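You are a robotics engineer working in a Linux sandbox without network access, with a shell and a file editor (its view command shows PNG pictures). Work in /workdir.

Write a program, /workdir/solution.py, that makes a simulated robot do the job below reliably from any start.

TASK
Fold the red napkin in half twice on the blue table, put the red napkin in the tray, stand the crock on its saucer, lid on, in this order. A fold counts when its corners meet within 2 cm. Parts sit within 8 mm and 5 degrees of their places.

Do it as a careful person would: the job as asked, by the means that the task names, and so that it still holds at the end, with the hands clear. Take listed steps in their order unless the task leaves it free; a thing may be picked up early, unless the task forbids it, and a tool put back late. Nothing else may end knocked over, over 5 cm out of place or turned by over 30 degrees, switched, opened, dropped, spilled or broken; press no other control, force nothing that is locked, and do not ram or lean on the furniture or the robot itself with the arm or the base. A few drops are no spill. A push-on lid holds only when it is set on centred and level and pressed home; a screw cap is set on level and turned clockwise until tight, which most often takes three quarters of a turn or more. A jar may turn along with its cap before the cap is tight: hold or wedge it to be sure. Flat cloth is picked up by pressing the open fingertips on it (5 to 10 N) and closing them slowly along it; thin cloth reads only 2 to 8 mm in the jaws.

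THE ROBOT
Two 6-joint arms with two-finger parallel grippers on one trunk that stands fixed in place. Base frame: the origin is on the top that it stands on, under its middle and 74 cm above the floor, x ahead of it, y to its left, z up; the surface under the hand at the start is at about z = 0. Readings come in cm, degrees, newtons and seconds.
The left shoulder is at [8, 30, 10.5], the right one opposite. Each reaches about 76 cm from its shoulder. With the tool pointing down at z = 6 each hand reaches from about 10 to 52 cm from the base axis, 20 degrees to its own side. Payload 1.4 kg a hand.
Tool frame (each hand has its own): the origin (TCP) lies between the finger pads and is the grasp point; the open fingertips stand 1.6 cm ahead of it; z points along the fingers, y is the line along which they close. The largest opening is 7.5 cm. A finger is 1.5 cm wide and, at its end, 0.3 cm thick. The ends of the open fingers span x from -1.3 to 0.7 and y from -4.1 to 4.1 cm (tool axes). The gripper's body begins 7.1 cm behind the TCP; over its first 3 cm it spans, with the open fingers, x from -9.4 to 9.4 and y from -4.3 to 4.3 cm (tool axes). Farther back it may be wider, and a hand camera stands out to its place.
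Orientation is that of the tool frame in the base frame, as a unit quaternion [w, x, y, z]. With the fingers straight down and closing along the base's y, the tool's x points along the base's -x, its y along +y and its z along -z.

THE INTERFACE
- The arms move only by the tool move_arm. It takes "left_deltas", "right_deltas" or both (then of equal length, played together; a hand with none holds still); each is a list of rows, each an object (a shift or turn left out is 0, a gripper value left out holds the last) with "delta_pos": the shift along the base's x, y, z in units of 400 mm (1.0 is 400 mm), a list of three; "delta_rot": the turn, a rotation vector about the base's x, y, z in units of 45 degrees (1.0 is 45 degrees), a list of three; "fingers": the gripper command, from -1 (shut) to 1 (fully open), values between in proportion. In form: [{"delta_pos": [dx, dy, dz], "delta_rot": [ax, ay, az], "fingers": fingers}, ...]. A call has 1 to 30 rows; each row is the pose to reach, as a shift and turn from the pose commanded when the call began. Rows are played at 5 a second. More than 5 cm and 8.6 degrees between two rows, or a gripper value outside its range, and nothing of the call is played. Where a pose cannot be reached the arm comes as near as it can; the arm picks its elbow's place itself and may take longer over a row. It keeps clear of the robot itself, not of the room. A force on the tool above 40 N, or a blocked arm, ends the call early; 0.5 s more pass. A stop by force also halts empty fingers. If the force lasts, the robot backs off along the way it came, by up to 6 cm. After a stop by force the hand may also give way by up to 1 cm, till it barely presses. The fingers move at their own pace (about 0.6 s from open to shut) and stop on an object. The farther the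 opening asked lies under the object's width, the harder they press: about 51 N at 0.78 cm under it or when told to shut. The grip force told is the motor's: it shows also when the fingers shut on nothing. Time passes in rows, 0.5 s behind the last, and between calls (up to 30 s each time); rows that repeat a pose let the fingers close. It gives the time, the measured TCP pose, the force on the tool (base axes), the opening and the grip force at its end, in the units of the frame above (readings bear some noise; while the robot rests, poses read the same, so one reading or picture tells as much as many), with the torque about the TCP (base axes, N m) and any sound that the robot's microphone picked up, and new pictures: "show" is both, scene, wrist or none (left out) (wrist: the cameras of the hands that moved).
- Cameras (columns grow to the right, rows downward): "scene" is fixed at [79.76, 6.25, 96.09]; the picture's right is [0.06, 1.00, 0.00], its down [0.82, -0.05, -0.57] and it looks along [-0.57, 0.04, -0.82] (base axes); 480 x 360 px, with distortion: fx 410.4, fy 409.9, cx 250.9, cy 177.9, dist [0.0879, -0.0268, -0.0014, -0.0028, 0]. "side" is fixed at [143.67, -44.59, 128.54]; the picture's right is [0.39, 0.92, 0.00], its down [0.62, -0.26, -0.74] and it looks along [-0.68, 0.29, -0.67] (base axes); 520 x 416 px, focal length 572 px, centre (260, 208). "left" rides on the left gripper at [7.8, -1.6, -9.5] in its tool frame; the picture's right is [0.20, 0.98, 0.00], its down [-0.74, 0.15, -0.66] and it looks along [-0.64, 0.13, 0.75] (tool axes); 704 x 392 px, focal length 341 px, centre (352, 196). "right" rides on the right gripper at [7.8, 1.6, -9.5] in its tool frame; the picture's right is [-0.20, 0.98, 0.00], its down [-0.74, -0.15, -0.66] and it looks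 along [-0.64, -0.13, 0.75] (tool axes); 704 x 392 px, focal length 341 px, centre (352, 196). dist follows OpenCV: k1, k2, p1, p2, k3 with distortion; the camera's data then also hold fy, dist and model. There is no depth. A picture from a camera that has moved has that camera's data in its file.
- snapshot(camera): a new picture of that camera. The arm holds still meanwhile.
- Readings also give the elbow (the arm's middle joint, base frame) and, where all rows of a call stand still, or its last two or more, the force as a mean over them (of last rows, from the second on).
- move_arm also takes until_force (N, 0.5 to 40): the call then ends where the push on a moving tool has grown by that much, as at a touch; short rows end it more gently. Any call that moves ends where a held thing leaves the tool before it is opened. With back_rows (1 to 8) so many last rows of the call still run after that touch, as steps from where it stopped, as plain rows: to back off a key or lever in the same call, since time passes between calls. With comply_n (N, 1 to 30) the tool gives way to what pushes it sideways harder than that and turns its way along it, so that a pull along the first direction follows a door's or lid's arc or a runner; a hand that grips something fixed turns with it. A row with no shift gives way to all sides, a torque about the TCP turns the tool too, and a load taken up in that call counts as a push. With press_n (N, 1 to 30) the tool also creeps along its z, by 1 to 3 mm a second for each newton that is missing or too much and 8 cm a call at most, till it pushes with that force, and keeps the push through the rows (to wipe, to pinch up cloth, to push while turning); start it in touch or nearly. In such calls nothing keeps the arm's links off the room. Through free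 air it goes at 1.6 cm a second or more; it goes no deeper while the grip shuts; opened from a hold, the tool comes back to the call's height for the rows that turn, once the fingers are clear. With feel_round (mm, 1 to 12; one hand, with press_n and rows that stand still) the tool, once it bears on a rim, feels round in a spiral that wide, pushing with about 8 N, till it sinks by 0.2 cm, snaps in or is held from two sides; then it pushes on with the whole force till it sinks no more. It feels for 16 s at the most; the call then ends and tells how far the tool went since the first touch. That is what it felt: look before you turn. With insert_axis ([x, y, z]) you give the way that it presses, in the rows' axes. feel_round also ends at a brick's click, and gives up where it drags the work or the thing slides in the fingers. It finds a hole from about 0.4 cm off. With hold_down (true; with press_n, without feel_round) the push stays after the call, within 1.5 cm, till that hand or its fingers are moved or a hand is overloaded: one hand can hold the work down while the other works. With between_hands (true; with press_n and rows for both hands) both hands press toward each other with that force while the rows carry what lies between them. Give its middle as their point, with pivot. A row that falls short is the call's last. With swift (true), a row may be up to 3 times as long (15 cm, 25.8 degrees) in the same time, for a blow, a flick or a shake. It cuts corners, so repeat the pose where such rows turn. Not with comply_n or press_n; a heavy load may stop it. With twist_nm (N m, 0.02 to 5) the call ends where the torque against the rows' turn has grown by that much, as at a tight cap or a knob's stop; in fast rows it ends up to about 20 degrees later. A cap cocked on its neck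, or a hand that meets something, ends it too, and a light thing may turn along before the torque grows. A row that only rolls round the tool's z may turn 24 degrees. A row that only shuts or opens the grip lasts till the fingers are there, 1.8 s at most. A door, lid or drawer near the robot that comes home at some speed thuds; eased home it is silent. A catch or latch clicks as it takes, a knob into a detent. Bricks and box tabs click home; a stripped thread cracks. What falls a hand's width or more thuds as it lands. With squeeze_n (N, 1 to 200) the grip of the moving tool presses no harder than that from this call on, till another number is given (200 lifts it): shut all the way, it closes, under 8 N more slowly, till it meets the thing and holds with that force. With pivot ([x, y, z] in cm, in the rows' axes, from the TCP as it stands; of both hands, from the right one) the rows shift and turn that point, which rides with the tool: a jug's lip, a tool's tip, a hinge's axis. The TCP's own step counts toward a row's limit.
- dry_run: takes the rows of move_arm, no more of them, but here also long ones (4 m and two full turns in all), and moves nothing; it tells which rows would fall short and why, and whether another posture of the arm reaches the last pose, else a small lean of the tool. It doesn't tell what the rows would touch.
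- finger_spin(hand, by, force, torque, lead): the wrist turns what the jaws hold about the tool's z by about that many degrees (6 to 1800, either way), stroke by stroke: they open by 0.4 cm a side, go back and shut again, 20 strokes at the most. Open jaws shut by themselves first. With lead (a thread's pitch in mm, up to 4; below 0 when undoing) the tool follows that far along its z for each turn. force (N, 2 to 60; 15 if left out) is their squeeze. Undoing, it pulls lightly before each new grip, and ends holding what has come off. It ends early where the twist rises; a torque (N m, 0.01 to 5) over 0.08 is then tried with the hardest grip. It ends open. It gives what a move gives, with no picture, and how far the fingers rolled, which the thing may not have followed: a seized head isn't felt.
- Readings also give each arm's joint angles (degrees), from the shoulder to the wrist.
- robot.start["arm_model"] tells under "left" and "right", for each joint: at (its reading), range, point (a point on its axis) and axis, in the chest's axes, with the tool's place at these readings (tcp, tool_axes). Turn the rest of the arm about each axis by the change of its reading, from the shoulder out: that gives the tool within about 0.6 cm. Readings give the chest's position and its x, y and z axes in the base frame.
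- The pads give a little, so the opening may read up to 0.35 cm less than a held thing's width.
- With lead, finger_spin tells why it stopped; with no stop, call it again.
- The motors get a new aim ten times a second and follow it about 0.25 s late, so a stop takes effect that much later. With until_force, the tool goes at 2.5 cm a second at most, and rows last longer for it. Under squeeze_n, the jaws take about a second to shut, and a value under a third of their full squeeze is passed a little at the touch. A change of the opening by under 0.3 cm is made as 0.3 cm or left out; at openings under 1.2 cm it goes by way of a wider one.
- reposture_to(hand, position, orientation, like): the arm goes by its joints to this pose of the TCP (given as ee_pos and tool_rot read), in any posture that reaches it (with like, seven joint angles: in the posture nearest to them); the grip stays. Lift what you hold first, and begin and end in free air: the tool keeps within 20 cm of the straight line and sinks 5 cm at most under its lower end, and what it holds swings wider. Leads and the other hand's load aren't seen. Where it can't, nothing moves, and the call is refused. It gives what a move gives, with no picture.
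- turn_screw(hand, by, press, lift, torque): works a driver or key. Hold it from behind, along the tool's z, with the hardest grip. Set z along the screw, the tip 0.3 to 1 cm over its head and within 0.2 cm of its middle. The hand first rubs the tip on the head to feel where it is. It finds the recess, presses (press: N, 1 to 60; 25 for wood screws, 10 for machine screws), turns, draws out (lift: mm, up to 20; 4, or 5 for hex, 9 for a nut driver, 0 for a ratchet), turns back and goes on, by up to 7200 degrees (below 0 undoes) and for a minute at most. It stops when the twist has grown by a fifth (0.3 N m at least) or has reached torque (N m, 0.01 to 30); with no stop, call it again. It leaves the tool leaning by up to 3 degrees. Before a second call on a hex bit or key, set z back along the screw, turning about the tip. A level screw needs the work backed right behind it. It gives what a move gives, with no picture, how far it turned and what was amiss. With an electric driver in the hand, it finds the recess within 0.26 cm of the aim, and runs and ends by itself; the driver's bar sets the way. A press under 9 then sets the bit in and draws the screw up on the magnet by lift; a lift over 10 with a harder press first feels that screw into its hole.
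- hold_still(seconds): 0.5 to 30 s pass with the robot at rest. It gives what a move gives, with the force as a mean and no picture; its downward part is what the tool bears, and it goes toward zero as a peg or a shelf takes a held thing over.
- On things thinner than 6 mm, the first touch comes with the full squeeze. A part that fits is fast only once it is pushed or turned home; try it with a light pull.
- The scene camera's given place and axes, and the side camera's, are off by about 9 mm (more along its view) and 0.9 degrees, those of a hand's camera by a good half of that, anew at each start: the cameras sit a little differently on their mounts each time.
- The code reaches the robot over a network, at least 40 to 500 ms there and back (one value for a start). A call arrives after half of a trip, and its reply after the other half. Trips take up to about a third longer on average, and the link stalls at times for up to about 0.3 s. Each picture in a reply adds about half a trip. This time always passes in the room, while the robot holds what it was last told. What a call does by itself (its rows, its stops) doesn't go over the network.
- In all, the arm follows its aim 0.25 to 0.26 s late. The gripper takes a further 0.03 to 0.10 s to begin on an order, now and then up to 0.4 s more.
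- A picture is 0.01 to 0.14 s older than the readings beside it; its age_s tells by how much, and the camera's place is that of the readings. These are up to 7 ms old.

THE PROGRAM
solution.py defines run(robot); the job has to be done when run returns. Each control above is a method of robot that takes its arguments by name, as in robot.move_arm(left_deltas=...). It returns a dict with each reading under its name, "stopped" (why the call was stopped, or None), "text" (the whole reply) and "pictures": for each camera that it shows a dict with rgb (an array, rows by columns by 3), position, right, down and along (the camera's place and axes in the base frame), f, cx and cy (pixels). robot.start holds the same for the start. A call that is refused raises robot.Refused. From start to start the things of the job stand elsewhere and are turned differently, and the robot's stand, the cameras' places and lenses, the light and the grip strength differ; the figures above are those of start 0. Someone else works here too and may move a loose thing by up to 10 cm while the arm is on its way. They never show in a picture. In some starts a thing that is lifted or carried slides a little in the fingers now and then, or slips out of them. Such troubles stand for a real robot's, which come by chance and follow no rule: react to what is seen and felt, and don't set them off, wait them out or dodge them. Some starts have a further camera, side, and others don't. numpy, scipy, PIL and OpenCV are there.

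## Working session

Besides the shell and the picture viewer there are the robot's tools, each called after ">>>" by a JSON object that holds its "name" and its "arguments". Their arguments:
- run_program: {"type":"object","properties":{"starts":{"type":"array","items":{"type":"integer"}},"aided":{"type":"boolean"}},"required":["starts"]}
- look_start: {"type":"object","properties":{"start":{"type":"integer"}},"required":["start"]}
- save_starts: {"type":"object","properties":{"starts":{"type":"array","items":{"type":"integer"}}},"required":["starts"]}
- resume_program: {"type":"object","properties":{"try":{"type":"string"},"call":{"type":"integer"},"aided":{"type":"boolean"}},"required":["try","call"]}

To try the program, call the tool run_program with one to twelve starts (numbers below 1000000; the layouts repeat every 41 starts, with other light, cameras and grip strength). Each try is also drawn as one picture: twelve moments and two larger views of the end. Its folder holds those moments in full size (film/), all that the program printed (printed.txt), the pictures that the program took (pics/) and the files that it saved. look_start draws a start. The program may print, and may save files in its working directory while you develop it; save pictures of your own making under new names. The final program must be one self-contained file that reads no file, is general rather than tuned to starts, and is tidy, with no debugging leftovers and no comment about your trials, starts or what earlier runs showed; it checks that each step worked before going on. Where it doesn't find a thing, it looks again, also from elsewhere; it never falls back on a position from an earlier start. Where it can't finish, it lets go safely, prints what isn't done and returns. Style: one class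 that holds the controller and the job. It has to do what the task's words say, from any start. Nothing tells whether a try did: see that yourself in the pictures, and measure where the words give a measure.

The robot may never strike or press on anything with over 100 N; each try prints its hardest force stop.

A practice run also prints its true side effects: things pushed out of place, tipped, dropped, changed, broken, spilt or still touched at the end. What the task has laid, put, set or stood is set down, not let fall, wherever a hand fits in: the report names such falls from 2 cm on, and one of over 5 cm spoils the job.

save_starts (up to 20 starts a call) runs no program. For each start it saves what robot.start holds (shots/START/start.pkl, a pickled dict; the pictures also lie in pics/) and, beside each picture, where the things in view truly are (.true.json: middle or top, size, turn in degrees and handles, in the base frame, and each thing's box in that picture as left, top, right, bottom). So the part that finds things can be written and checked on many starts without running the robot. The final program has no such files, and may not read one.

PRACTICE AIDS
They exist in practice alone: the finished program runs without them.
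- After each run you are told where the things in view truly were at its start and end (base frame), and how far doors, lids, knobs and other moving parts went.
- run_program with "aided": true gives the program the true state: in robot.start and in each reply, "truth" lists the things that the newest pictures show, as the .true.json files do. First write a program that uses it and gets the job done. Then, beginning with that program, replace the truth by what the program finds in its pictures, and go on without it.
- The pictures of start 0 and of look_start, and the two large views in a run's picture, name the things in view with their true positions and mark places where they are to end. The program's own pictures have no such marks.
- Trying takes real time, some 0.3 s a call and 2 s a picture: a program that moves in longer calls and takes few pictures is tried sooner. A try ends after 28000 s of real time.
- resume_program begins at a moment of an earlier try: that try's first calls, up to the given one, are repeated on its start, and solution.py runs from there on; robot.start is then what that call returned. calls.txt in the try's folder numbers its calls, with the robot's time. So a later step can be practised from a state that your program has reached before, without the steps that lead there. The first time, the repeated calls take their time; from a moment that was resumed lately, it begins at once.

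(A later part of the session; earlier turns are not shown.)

```bash
cd /workdir; ls dev tmp runs | head -150; wc -l dev/*.py
```

```text
dev:
a_core.py
b_exp.py
build.sh
dev_tail.py
main.py
p1_geom.py
p2_vision.py
p3_cloth.py
p4_base.py
p5_spread.py
p6_fold.py
p7_crock.py
p8_job.py
res.py
x1.py
x10.py
x2.py
x3.py
x4.py
x5.py
x6.py
x7.py
x8.py
x9.py
xh.py

runs:
003_start0
004_start0
005_start0
006_start0
006_start12
006_start13
006_start7
007_start0
007_start10
007_start6
007_start9
009_start0
009_start1
009_start100
009_start13
009_start18
009_start20
009_start21
009_start22
009_start25
009_start34
009_start59
009_start6
010_start0
010_start1
010_start11
010_start13
010_start18
010_start2
010_start21
010_start22
010_start3
010_start34
010_start4
010_start5
011_start0
011_start1
011_start11
011_start13
011_start18
011_start2
011_start21
011_start22
011_start3
011_start34
011_start4
011_start5
012_start5
013_start5
014_start0
014_start1
014_start11
014_start13
014_start19
014_start2
014_start22
014_start29
014_start3
014_start5
014_start6
014_start9
015_start0
015_start128
015_start173
015_start216
015_start259
015_start309
015_start329
015_start375
015_start429
015_start43
015_start480
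015_start85

tmp:
all.py
cal.pkl
cal1.py
cal2.py
cal3.pkl
cal3.py
cal4.py
cal5.py
cal6.py
col.py
crop.py
ear.py
ed.py
fing.py
flat.py
geo.py
hold.py
lib.py
m.png
ma.txt
maps.py
mb.txt
mkres.py
mock.py
mockall.sh
mont.py
mv.py
ov.py
ov0.png
ov1.png
ov2.png
ov2.py
ov3.png
pic.py
pin.py
pin.txt
pin2.py
pin3.py
reach.py
rep.py
slide.py
sync.py
t.py
top.py
zone.py
    93 dev/a_core.py
    93 dev/b_exp.py
   167 dev/dev_tail.py
     4 dev/main.py
   132 dev/p1_geom.py
   239 dev/p2_vision.py
   124 dev/p3_cloth.py
   344 dev/p4_base.py
   398 dev/p5_spread.py
   117 dev/p6_fold.py
   135 dev/p7_crock.py
    31 dev/p8_job.py
     2 dev/res.py
    26 dev/x1.py
    88 dev/x10.py
    47 dev/x2.py
    35 dev/x3.py
     4 dev/x4.py
    89 dev/x5.py
   100 dev/x6.py
    51 dev/x7.py
    34 dev/x8.py
    76 dev/x9.py
    16 dev/xh.py
  2445 total
```

```bash
cd /workdir; cat dev/p1_geom.py dev/p3_cloth.py
```

```text
import math
from collections import namedtuple

import cv2
import numpy as np
from scipy import ndimage, optimize, spatial
from scipy.spatial.transform import Rotation

HANDS = ("left", "right")
OTHER = {"left": "right", "right": "left"}
MIRROR = {"left": np.ones(6), "right": np.array([-1.0, 1, 1, 1, -1, -1])}
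UP = np.array([0.0, 0.0, 1.0])
DOWN = np.diag([-1.0, 1.0, -1.0])
BASE = {"left": np.array([6.0, 30.0]), "right": np.array([6.0, -30.0])}
# Balls that cover the gripper, its camera and its fingers (tool frame: x, y, z, radius).
GRIPPER = np.array([[-4.4, 0, -16.6, 5.5], [-4.4, 0, -10, 5.5], [3, 0, -12, 3], [9, 0, -11.5, 3],
                    [-2, 0, -4.5, 4.5], [0, 0, 0, 1.6]])
APART = 5.5  # least gap between the two arms
POLE = np.array([[0, 0, z, 5.0] for z in range(0, 80, 8)])


def vec(*a):
    return np.array(a, float)


def unit(v):
    v = np.asarray(v, float)
    return v / max(np.linalg.norm(v), 1e-9)


def turn(axis, degrees):
    return Rotation.from_rotvec(unit(axis) * math.radians(degrees)).as_matrix()


def rotvec(R):
    return Rotation.from_matrix(R).as_rotvec(degrees=True)


def from_quat(q):
    return Rotation.from_quat([q[1], q[2], q[3], q[0]]).as_matrix()


def to_quat(R):
    q = Rotation.from_matrix(R).as_quat()
    return [float(q[3]), float(q[0]), float(q[1]), float(q[2])]


def heading(v):
    return math.degrees(math.atan2(v[1], v[0]))


def wrap(a, period=360.0):
    return (a + period / 2) % period - period / 2


def tool(yaw, lean=0.0, toward=None):
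    """Tool frame turned by yaw about the vertical, its fingers leaning toward a heading."""
    toward = math.radians(yaw if toward is None else toward)
    return turn([math.sin(toward), -math.cos(toward), 0], lean) @ turn(UP, yaw) @ DOWN


def dipped(R, low):
    """The tool tilted so that its finger toward a level vector is the lower one, by as many degrees as that is long."""
    return turn(np.cross(UP, R[:, 1]), low[:2] @ R[:2, 1]) @ R


def aligned(x, z):
    """The tool frame with this x whose fingers point as nearly as can be along z."""
    x = unit(x)
    z = unit(z - (z @ x) * x)
    return np.column_stack([x, np.cross(z, x), z])


def joints(hand, p, R):
    """Base, shoulder, elbow, wrist pitch, wrist yaw and roll angles of a tool pose; out of reach, the arm is straight."""
    x, z = R[:, 0], R[:, 2]
    w = p - 4.4 * x - 16.63 * z
    az = math.atan2(w[1] - BASE[hand][1], w[0] - BASE[hand][0])
    rad, lat = vec(math.cos(az), math.sin(az), 0), vec(-math.sin(az), math.cos(az), 0)
    pitch = math.atan2(z @ rad, z[2]) % (2 * math.pi)
    r = math.hypot(*(w[:2] - BASE[hand])) - 2.0 - 7.4 * math.sin(pitch)
    h = w[2] - 10.5 - 7.4 * math.cos(pitch)
    bend = math.acos(max(-1.0, min(1.0, (r * r + h * h - 26.4 ** 2 - 25.22 ** 2) / (2 * 26.4 * 25.22))))
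    shoulder = math.atan2(r, h) - math.atan2(25.22 * math.sin(bend), 26.4 + 25.22 * math.cos(bend))
    elbow = bend + math.radians(13.76)
    x0 = math.cos(pitch) * rad - math.sin(pitch) * UP
    roll = math.atan2(x @ np.cross(z, x0), x @ x0)
    return np.degrees([az, shoulder, elbow, pitch - shoulder - elbow, math.asin(np.clip(z @ lat, -1, 1)), roll])


def forward(hand, q):
    """Tool pose at the angles that joints() gives."""
    az, shoulder, elbow, wrist, side, roll = np.radians(q)
    rad, lat = vec(math.cos(az), math.sin(az), 0), vec(-math.sin(az), math.cos(az), 0)
    link = lambda a: math.sin(a) * rad + math.cos(a) * UP
    pitch = shoulder + elbow + wrist
    w = vec(*BASE[hand], 10.5) + 2 * rad + 26.4 * link(shoulder)
    w = w + 25.22 * link(shoulder + elbow - math.radians(13.76)) + 7.4 * link(pitch)
    z = math.cos(side) * link(pitch) + math.sin(side) * lat
    x0 = link(pitch + math.pi / 2)
    x = math.cos(roll) * x0 + math.sin(roll) * np.cross(z, x0)
    return w + 4.4 * x + 16.63 * z, np.column_stack([x, np.cross(z, x), z])


def slack(q):
    """Degrees between joint angles and their nearest limit."""
    return min(140 - abs(q[0]), q[1] + 35, 112 - q[1], q[2] - 30, 170 - q[2],
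               87 - abs(q[3]), 85 - abs(q[4]), 117 - abs(q[5]))


def body(hand, q):
    """The arm as balls: rows of x, y, z and radius."""
    az, shoulder, elbow = np.radians(q[:3])
    rad = vec(math.cos(az), math.sin(az), 0)
    link = lambda a: math.sin(a) * rad + math.cos(a) * UP
    s = vec(*BASE[hand], 10.5) + 2 * rad
    e = s + 26.4 * link(shoulder)
    w = e + 25.22 * link(shoulder + elbow - math.radians(13.76))
    p, R = forward(hand, q)
    arm = [s, (s + e) / 2, e, (2 * e + w) / 3, (e + 2 * w) / 3, w]
    return np.vstack([np.c_[arm, np.full(6, 5.5)], np.c_[p + GRIPPER[:, :3] @ R.T, GRIPPER[:, 3]]])


def gap(a, b):
    """Least distance between two sets of balls."""
    return (np.linalg.norm(a[:, None, :3] - b[None, :, :3], axis=2) - a[:, None, 3] - b[None, :, 3]).min()


def unhindered(hand, q):
    """Whether the arm, in this posture, keeps off its own base and the robot's pole."""
    balls = body(hand, q)
    return gap(balls[7:], np.vstack([balls[:2], [*BASE[hand], 4, 5]])) > 0.1 and gap(balls[2:], POLE) > 3.5


# ---------------------------------------------------------------- the napkin

SIDE = 31.4
CELL, CELLS = 0.25, 320  # the grid on which the napkin is mapped
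Shape = namedtuple("Shape", "cells rim area")  # the napkin as it lies, seen from above


def table_top(views):
    """Mask of the blue table on the coarse map."""
    votes = sum(overhead(v, ("table",), 0)[0] * (1 if v["name"] in HANDS else 0.2) for v in views)
    blue = cv2.morphologyEx((votes > 0.9).astype(np.uint8), cv2.MORPH_OPEN, np.ones((9, 9), np.uint8))
    count, labels, stats, _ = cv2.connectedComponentsWithStats(blue)
    cells = np.argwhere(labels == 1 + stats[1:, cv2.CC_STAT_AREA].argmax())[:, ::-1]
    return cv2.fillConvexPoly(np.zeros_like(blue), cv2.convexHull(cells.astype(np.int32)), 1)


def distance_to(name, place, xy):
    """Level distance from points to a rigid thing; negative inside it."""
    if name in RIMS:
        return np.linalg.norm(xy - place[:2], axis=-1) - SIZES[name][0]
    local = np.abs((xy - place[:2]) @ turn(UP, place[2])[:2, :2]) - TRAY[0] - vec(1, -1) * place[3]
    return np.linalg.norm(np.maximum(local, 0), axis=-1) + np.minimum(local.max(-1), 0)


def cloth_evidence(view, points, hidden):
    """For a grid of points: how well the picture shows them, and whether as napkin or as bare table."""
    uv, depth = project(view, points)
    sight = view["at"] - points
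    far = np.linalg.norm(sight, axis=2)
    t = sample(view["tints"], uv)
    seen = (sample(view["free"], uv) > 0) & (depth > 3) & (sight[..., 2] > 0.45 * far)
    for x, y, z, radius in hidden:
        along = np.clip(((vec(x, y, z) - points) * sight).sum(2) / far ** 2, 0, 1)
        seen &= np.linalg.norm(points + along[..., None] * sight - vec(x, y, z), axis=2) > radius
    warmth = t[..., 0] - t[..., 1]
    red = (sample(view["is"]["red"], uv) > 0.5) & seen
    red = cv2.morphologyEx(red.astype(np.uint8), cv2.MORPH_OPEN, np.ones((2, 2), np.uint8))
    near_red = cv2.distanceTransform(1 - red, cv2.DIST_L2, 3) * CELL < 1.9
    cloth = seen & ((red > 0) | near_red & (warmth > 0.2) & (t[..., 1] > -0.36) & (t[..., 2] > -1.5))
    bare = seen & ~cloth & (t[..., 2] > -1.0)
    quality = view["f"] / far * (sight[..., 2] / far) ** 2
    return quality * cloth, quality * bare


def silhouette(cloth, bare):
    """Mask of the largest patch where the evidence speaks for the napkin."""
    square = np.ones((3, 3), np.uint8)
    mask = cv2.morphologyEx((cloth > bare).astype(np.uint8), cv2.MORPH_CLOSE, square)
    mask = cv2.morphologyEx(ndimage.binary_fill_holes(mask).astype(np.uint8), cv2.MORPH_OPEN, square)
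    count, labels, stats, _ = cv2.connectedComponentsWithStats(cv2.dilate(mask, square))
    return mask * (labels == 1 + stats[1:, cv2.CC_STAT_AREA].argmax()) if count > 1 else mask


def shape_of(xy, mask):
    contours = cv2.findContours(mask, cv2.RETR_EXTERNAL, cv2.CHAIN_APPROX_NONE)[0]
    return Shape(xy[mask > 0], xy[0, 0] + CELL * np.vstack(contours)[:, 0, ::-1], mask.sum() * CELL ** 2)


def pointed(shape):
    """How far each point of the outline juts out: 0 on a straight edge and 1 at a square corner."""
    around = spatial.cKDTree(shape.cells).query_ball_point(shape.rim, 4.0, return_length=True) * CELL ** 2
    return np.clip(2 - around / (4 * math.pi), 0, 1)


def inward(shape, point):
    """The way from a point of the outline into the cloth."""
    return unit(shape.cells[np.linalg.norm(shape.cells - point, axis=1) < 5].mean(0) - point)


def nearest(points, point):
    return points[np.linalg.norm(points - point, axis=1).argmin()]


def corners(shape, ahead):
    """Corners of the four straight sides that fit the outline: far left, near left, near right, far right."""
    rim = shape.rim
    box = cv2.boxPoints(cv2.minAreaRect(rim.astype(np.float32))).astype(float)
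    for reach in (2.5, 1.2, 0.7):
        lines = []
        for a, b in zip(box, np.roll(box, -1, 0)):
            along = unit(b - a)
            s, off = (rim - a) @ along, (rim - a) @ (-along[1], along[0])
            used = (s > 1) & (s < np.linalg.norm(b - a) - 1) & (np.abs(off) < reach)
            if used.sum() > 12:
                fit = cv2.fitLine(rim[used].astype(np.float32), cv2.DIST_L1, 0, 0.01, 0.01)[:, 0].astype(float)
                if abs(fit[:2] @ along) > 0.95:
                    along, a = fit[:2], fit[2:]
            normal = vec(-along[1], along[0])
            normal *= np.sign(normal @ (a - box.mean(0)))
            lines.append([*normal, normal @ a + CELL / 2])
        lines = np.array(lines)
        box = np.array([np.linalg.lstsq(lines[[k - 1, k], :2], lines[[k - 1, k], 2], rcond=None)[0] for k in range(4)])
    box = box[np.argsort([heading(c - box.mean(0)) for c in box])]
    return np.roll(box, -np.argmax([unit(box[k] - box[(k + 1) % 4]) @ ahead[:2] for k in range(4)]), 0)


def sides(box):
    """Lengths of the left, near, right and far side."""
    return np.linalg.norm(box - np.roll(box, -1, 0), axis=1)


def blunt(shape, box):
    """How far the cloth falls short of each corner."""
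    return np.array([np.linalg.norm(nearest(shape.rim, c) - c) for c in box])


def ragged(rim, box):
    """How far points of the outline stray from the four sides."""
    polygon = box.astype(np.float32)
    return np.percentile([abs(cv2.pointPolygonTest(polygon, (float(x), float(y)), True)) for x, y in rim], 98)


def unevenness(shape, box):
    """How badly the napkin lies from its far side to past its middle line; under 1 if it is flat there.

    Its near side may be turned over, since that falls open when the napkin hangs.
    """
    along = unit(box[0] - box[3])
    back = vec(-along[1], along[0])
    skew = max(abs(unit(box[1] - box[0]) @ along), abs(unit(box[2] - box[3]) @ along))
    return max(abs(sides(box)[3] - SIDE) / 1.3, skew / 0.1, blunt(shape, box)[[0, 3]].max() / 1.5,
               ragged(shape.rim[(shape.rim - box[0]) @ back < 19], box) / 0.9, 22 / sides(box).min().clip(1))
```

```bash
cd /workdir; cat dev/p4_base.py
```

```text
# ---------------------------------------------------------------- controller and job

class Unfinished(Exception):
    """A step of the job could not be done."""


REST = {"left": vec(20, -15, 65, 80, 0, 0), "right": vec(-20, -15, 65, 80, 0, 0)}
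HOME = joints("left", vec(39, 30, 11), DOWN)  # the posture at which the tool's place reads true
SPREAD = np.r_[0.4, 0.4, 0.4, 2.3, 1.3, 2.2, np.full(3, 0.38), np.full(3, 0.35), np.full(3, 0.17)]


class Job:
    def __init__(self, robot):
        self.robot = robot
        self.state = robot.start
        self.errors = {h: np.zeros(15) for h in HANDS}
        self.errors.update(scene=np.zeros(6), side=np.zeros(6))
        self.aim = {h: self.reading(h) for h in HANDS}
        self.jaws = {h: 7.5 for h in HANDS}
        self.adrift = set()  # hands whose aim is known only roughly, since a row fell short
        self.holding = set()  # hands that have pinched the napkin and not let it go
        self.places = {}
        self.lookouts = {}

    # ------------------------------------------------------------ moving

    def reading(self, hand):
        return vec(*self.state[hand + "_ee_pos"]), from_quat(self.state[hand + "_tool_rot"])

    def angles(self, hand):
        return joints(hand, *self.reading(hand))

    def pose(self, hand):
        return self.true(hand, self.angles(hand))

    def shift(self, hand, e):
        return forward(hand, HOME)[0] - forward(hand, HOME + e[:6])[0] + e[12:]

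    def true(self, hand, q, errors=None):
        """Where the tool truly is at these readings; the errors are of joints, camera mount and tool."""
        e = self.errors[hand] if errors is None else errors
        p, R = forward(hand, q + e[:6])
        return p + self.shift(hand, e), R

    def width(self, hand):
        return self.state[hand + "_width"]

    def posture(self, hand, p, R):
        """Joint readings that truly put the tool at p, turned as nearly to R as the arm reaches; or None."""
        offsets = self.errors[hand][:6]
        p = p - self.shift(hand, self.errors[hand])
        axis = np.cross(vec(*(p[:2] - BASE[hand]), 0), UP)
        for extra in sorted(np.arange(-70, 125, 1.5), key=abs):
            leaning = turn(axis, extra) @ R
            q = joints(hand, p, leaning)
            for _ in range(3):
                if abs(q[5]) > 113:
                    leaning = turn(leaning[:, 2], math.copysign(112, q[5]) - q[5]) @ leaning
                    q = joints(hand, p, leaning)
            if slack(q - offsets) > 0 and unhindered(hand, q):
                return q - offsets
        return None

    def command(self, hand, p, R):
        q = self.posture(hand, p, R)
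        if q is None:
            raise Unfinished("a place is out of reach")
        return q

    def exactly(self, hand, p, R, margin=1.0):
        """The arm's balls if it reaches this very pose, else None."""
        q = joints(hand, p - self.shift(hand, self.errors[hand]), R)
        if slack(q - self.errors[hand][:6]) > margin and unhindered(hand, q):
            return body(hand, q)
        return None

    def leeway(self, poses):
        """The least shift along x that brings all of these (hand, place, turn) into reach."""
        for x in sorted(np.arange(-15, 15.1, 1.5), key=lambda x: abs(x - 0.1)):
            if all(self.posture(hand, p + (x, 0, 0), R) is not None for hand, p, R in poses):
                return vec(x, 0, 0)
        raise Unfinished("a place is out of reach")

    def play(self, tracks, jaws=None, rest=0, **options):
        """Send each hand through its joint angles, a row each; jaws gives openings in cm, one or one a row."""
        count = max(len(t) for t in tracks.values()) + rest
        for first in range(0, count, 30):
            rows = {}
            for hand, track in tracks.items():
                p0, R0 = self.aim[hand]
                opening = np.broadcast_to((jaws or {}).get(hand, self.jaws[hand]), count)
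                rows[hand + "_deltas"] = []
                for k in range(first, min(count, first + 30)):
                    p, R = self.aim[hand] = forward(hand, track[min(k, len(track) - 1)])
                    self.jaws[hand] = float(opening[k])
                    rows[hand + "_deltas"].append({"delta_pos": ((p - p0) / 40).tolist(),
                                                   "delta_rot": (rotvec(R @ R0.T) / 45).tolist(),
                                                   "fingers": min(1.0, self.jaws[hand] / 3.75 - 1)})
            self.state = self.robot.move_arm(**rows, **options)
            if self.state["stopped"] or "out of reach" in self.state["text"]:
                for hand in tracks:
                    if self.state["stopped"] or "short by 0.0 cm" not in self.state["text"]:
                        self.aim[hand] = self.reading(hand)
                    else:
                        self.aim[hand] = self.aim[hand][0], self.reading(hand)[1]
                if not self.state["stopped"]:
                    self.adrift.update(tracks)
                return False
        return True

    def thin(self, routes, step):
        """Rows along finely sampled joint routes, none longer than step cm or the matching turn."""
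        lengths = []
        for hand, route in routes.items():
            poses = [forward(hand, q) for q in route]
            lengths.append([max(np.linalg.norm(b[0] - a[0]) / step,
                                np.linalg.norm(rotvec(b[1] @ a[1].T)) / max(7.5, 1.65 * step))
                            for a, b in zip(poses, poses[1:])])
        way = np.r_[0, np.cumsum(np.max(lengths, axis=0) + 1e-6)]
        marks = np.linspace(0, way[-1], math.ceil(way[-1]) + 1)[1:]
        return {h: np.array([np.interp(marks, way, j) for j in np.transpose(r)]).T for h, r in routes.items()}

    def aimed(self, hand):
        return joints(hand, *self.aim[hand])

    def swing(self, goals, jaws=None, step=8.0, **options):
        """Go by the joints to these angles, with empty hands or in free air."""
        routes = {}
        for hand, goal in goals.items():
            route = np.linspace(self.aimed(hand), goal, 21)
            floor = min(forward(hand, route[0])[0][2], forward(hand, goal)[0][2], 14)
            for q in route[1:-1]:
                while forward(hand, q)[0][2] < floor and q[1] > -30:
                    q[1] -= 1
            routes[hand] = route
        return self.play(self.thin(routes, step), jaws, swift=step > 4.6, **options)

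    def rest(self, *hands):
        """Take empty hands out of the way."""
        self.swing({h: REST[h] for h in hands})
        for hand in self.adrift.intersection(hands):
            p, R = self.aim[hand] = forward(hand, REST[hand])
            self.state = self.robot.reposture_to(hand=hand, position=p.tolist(), orientation=to_quat(R),
                                                 like=self.state[hand + "_joint angles"])
            self.adrift.remove(hand)

    def glide(self, ways, jaws=None, step=4.0, **options):
        """Take each hand in straight lines through its list of true poses."""
        routes = {}
        for hand, way in ways.items():
            way = [self.true(hand, self.aimed(hand))] + list(way)
            route = [self.aimed(hand)]
            for (p0, R0), (p1, R1) in zip(way, way[1:]):
                spin = rotvec(R1 @ R0.T)
                for s in np.linspace(0, 1, 9)[1:]:
                    R = Rotation.from_rotvec(spin * s, degrees=True).as_matrix() @ R0
                    q = self.posture(hand, p0 + (p1 - p0) * s, R)
                    route.append(route[-1] if q is None else q)
            routes[hand] = route
        return self.play(self.thin(routes, step), jaws, **options)

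    def settle(self, goals, within=0.15, tries=3):
        """Take out what the soft joints lag behind these true poses."""
        for _ in range(tries):
            tracks = {}
            for hand, (p, R) in goals.items():
                q = self.posture(hand, p, R)
                if q is not None and np.linalg.norm(self.pose(hand)[0] - p) > within:
                    tracks[hand] = [self.aimed(hand) + np.clip(q - self.angles(hand), -2, 2)]
                    tracks[hand][0][3] = min(tracks[hand][0][3], 87.0)
            if not tracks or not self.play(tracks):
                break

    def hold(self, jaws, rows=1, **options):
        return self.play({h: [self.aimed(h)] * rows for h in jaws}, jaws, **options)

    # ------------------------------------------------------------ seeing

    def placed(self, view, errors=None):
        """The view with its camera where it truly was."""
        e = self.errors[view["name"]] if errors is None else errors
        if view["name"] in HANDS:
            p, R = self.true(view["name"], view["q"], e)
            at, axes = self.mount(view["name"], e)
            return dict(view, at=p + R @ at, axes=axes @ R.T)
        spin = Rotation.from_rotvec(e[3:], degrees=True).as_matrix()
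        return dict(view, at=view["given"][0] + e[:3], axes=view["given"][1] @ spin.T)

    def mount(self, hand, errors=None):
        e = self.errors[hand] if errors is None else errors
        return CAMERA_AT[hand] + e[6:9], CAMERA_AXES[hand] @ Rotation.from_rotvec(e[9:12], degrees=True).as_matrix().T

    def view(self, name, picture):
        rgb = np.asarray(picture["rgb"])
        smooth = cv2.GaussianBlur(rgb.astype(np.float32), (0, 0), 0.8)
        view = {"name": name, "rgb": rgb, "f": picture["f"], "fy": picture.get("fy", picture["f"]),
                "cx": picture["cx"], "cy": picture["cy"], "dist": picture.get("dist"),
                "given": (vec(*picture["position"]), np.array([picture["right"], picture["down"], picture["along"]])),
                "tints": tints(rgb), "warm": smooth[..., 0] - smooth[..., 2], "free": np.ones(rgb.shape[:2], np.uint8)}
        view["is"] = materials(view["tints"])
        if name in HANDS:
            view["q"], view["width"] = self.angles(name), self.width(name)
            view["free"] = unhidden(*self.mount(name), view["width"], 7 if self.errors[name].any() else 20)
        return self.placed(view)

    def look(self, name):
        return self.view(name, self.robot.snapshot(camera=name)["pictures"][name])

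    def lookout_table(self, hand):
        """Random postures at base angle 0 from which the hand camera looks downward."""
        if hand not in self.lookouts:
            rng = np.random.default_rng(0)
            rows = []
            for q in rng.uniform([0, -28, 32, 55, -55, -112], [0, 65, 125, 82, 55, 112], (4000, 6)):
                p, R = forward(hand, q)
                at, axes = p + R @ CAMERA_AT[hand], CAMERA_AXES[hand] @ R.T
                if p[2] > 13 and at[2] > 17 and axes[2, 2] < -0.45 and p[0] > 16:
                    rows.append((q, at - vec(*BASE[hand], 0), axes, p[2]))
            self.lookouts[hand] = [np.array(column) for column in zip(*rows)]
        return self.lookouts[hand]

    def lookout(self, hand, points, width, unlike=(), other=None, above=13):
        """Joint angles from which the hand camera shows these points best."""
        qs, at, axes, height = self.lookout_table(hand)
        free = unhidden(*self.mount(hand), width, 18)
        free[:14], free[-14:], free[:, :14], free[:, -14:] = 0, 0, 0, 0
        local = points[::1 + len(points) // 24] - vec(*BASE[hand], 0)
        ranked = []
        for az in np.clip(heading(local.mean(0)) + np.arange(-30, 31, 10), -95, 95):
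            sight = (local @ turn(UP, az))[None] - at[:, None]
            d = sight @ axes.transpose(0, 2, 1)
            uv = (vec(352, 196) + 340.7 * d[..., :2] / np.maximum(d[..., 2:], 0.5)).astype(int)
            seen = free[np.clip(uv[..., 1], 0, 391), np.clip(uv[..., 0], 0, 703)]
            far = np.linalg.norm(sight, axis=2)
            merit = (seen * np.minimum(1, 30 / far) * (sight[..., 2] / far) ** 2).mean(1) * seen.mean(1) ** 2
            q = qs + vec(az, 0, 0, 0, 0, 0)
            score = merit * np.exp(-np.abs(q - self.aimed(hand)).max(1) / 400) * (height > above)
            for used in unlike:
                score = score * step_up(np.abs(q - used).max(1), 0, 110)
            ranked += [(score[i], q[i]) for i in np.argsort(-score)[:40]]
        others = body(OTHER[hand], self.aimed(OTHER[hand]) if other is None else other)
        for score, q in sorted(ranked, key=lambda r: -r[0]):
            way = np.linspace(q, self.aimed(hand), 7)[:5]
            if all(gap(body(hand, on_way), others) > APART + 1 and unhindered(hand, on_way) for on_way in way):
                return q - self.errors[hand][:6]
        return REST[hand]

    # ------------------------------------------------------------ finding the things, and the arms' errors

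    def visit(self, goals, width=7.5):
        """Pictures from the hand cameras at these joint angles."""
        self.swing(goals, {h: width for h in goals}, step=9.0, rest=1)
        return [self.look(h) for h in goals]

    def find_things(self, views):
        taken = []
        for name, room in (("tray", 15), ("saucer", 8), ("lid", 7), ("crock", 7), ("napkin", 0)):
            self.places[name] = spot(views, name, taken)
            if self.places[name] is not None:
                taken.append((self.places[name], room))
        return len(taken) == 5

    def survey(self):
        """Find every thing, and fit the errors of joints and cameras to the things' outlines."""
        views = [self.view(n, p) for n, p in self.state["pictures"].items()]
        self.glide({h: [(self.pose(h)[0] + 5 * UP, turn(self.pose(h)[1][:, 1], -15) @ self.pose(h)[1])] for h in HANDS})
        sweep = [(-10, -28, -105), (30, 28, 105), (70, -28, -105), (-30, 28, 105), (20, 0, 0), (85, 28, 105)]
        for k, (az, side, roll) in enumerate(sweep):
            views += self.visit({h: vec(az, -10, 65, 82, side, roll) * MIRROR[h] for h in HANDS})
            if k in (1, 2):
                views += [self.look(n) for n in ("scene", "side") if n in self.robot.start["pictures"]]
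            if k and self.find_things(views):
                break
        else:
            raise Unfinished("not found: " + ", ".join(n for n, p in self.places.items() if p is None))
        self.calibrate(views, (30, 14, 7))
        used = {h: [v["q"] for v in views if v["name"] == h] for h in HANDS}
        for k in range(4):
            goals = {}
            for hand in HANDS:
                near = sorted(STUFF, key=lambda n: np.linalg.norm(self.places[n][:2] - BASE[hand]))
                near = [n for n in near if np.linalg.norm(self.places[n][:2] - BASE[hand]) < 48] or near[:1]
                name = near[k % len(near)]
                goals[hand] = self.lookout(hand, outline(name, self.places[name])[::4], 7.5, used[hand][1:],
                                           goals.get(OTHER[hand], REST[OTHER[hand]]))
                used[hand].append(goals[hand])
            views += self.visit(goals)
        self.calibrate(views, (14, 7, 4))
        self.top = table_top([self.placed(v) for v in views])

    def calibrate(self, views, reaches):
        """Least squares over the errors of arms and cameras and the places of the rigid things."""
        names = list(self.errors) + list(STUFF)
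        value = lambda n: self.errors[n] if n in self.errors else self.places[n]
        ends = np.cumsum([len(value(n)) for n in names])
        part = {n: np.arange(end - len(value(n)), end) for n, end in zip(names, ends)}
        x = np.concatenate([value(n) for n in names])
        mean, spread = x.copy(), np.full(len(x), 3.0)
        for n in self.errors:
            mean[part[n]], spread[part[n]] = 0, SPREAD if n in HANDS else 0.6
        spread[[part[n][2] for n in RIMS]] = 0.01
        tips = {(h, side): [] for h in HANDS for side in (-1, 1)}
        for view in views:
            if view["name"] in HANDS and view["width"] > 7.3:
                for side, uv in view.setdefault("tips", fingertips(view)).items():
                    tips[view["name"], side].append(uv)

        def tip_misfit(hand, side, uv):
            def misfit(x):
                at, axes = self.mount(hand, x[part[hand]])
                return (project(dict(HAND_LENS, at=at, axes=axes), tip_point(side, 7.5))[0] - uv) / 1.2
            return misfit, part[hand][6:12], 99.0, 1.0

        def rim_misfit(view, reach):
            now = self.placed(view, x[part[view["name"]]])
            seen = {n: rim_edges(now, n, x[part[n]], reach if view["name"] in HANDS else reach / 2) for n in STUFF}
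            seen = {n: s for n, s in seen.items() if len(s[0]) > 7}

            def misfit(x):
                now = self.placed(view, x[part[view["name"]]])
                return np.concatenate([((project(now, outline(n, x[part[n]])[k])[0] - uv) * normal).sum(1)
                                       for n, (k, uv, normal) in seen.items()])
            count = sum(len(s[0]) for s in seen.values())
            noise = 1.5 if view["name"] in HANDS else 0.7
            return misfit, np.concatenate([part[n] for n in [view["name"], *seen]]), reach / 3, \
                min(1, 10 / count) / noise ** 2 if count else 0

        for reach in reaches:
            terms = [tip_misfit(h, side, np.median(uv, axis=0)) for (h, side), uv in tips.items() if uv]
            terms += [t for t in (rim_misfit(v, reach) for v in views) if t[3]]
            slopes = [np.transpose([(f(x + 0.01 * (np.arange(len(x)) == i)) - f(x)) * 100 for i in used])
                      for f, used, _, _ in terms]
            for _ in range(6):
                H, g = np.diag(spread ** -2), (x - mean) / spread ** 2
                for (f, used, scale, weight), J in zip(terms, slopes):
                    r = f(x)
                    w = weight / (1 + (r / scale) ** 2)
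                    H[np.ix_(used, used)] += J.T @ (J * w[:, None])
                    g[used] += J.T @ (w * r)
                x = x - np.linalg.solve(H, g)
        for n in names:
            value(n)[:] = x[part[n]]
```

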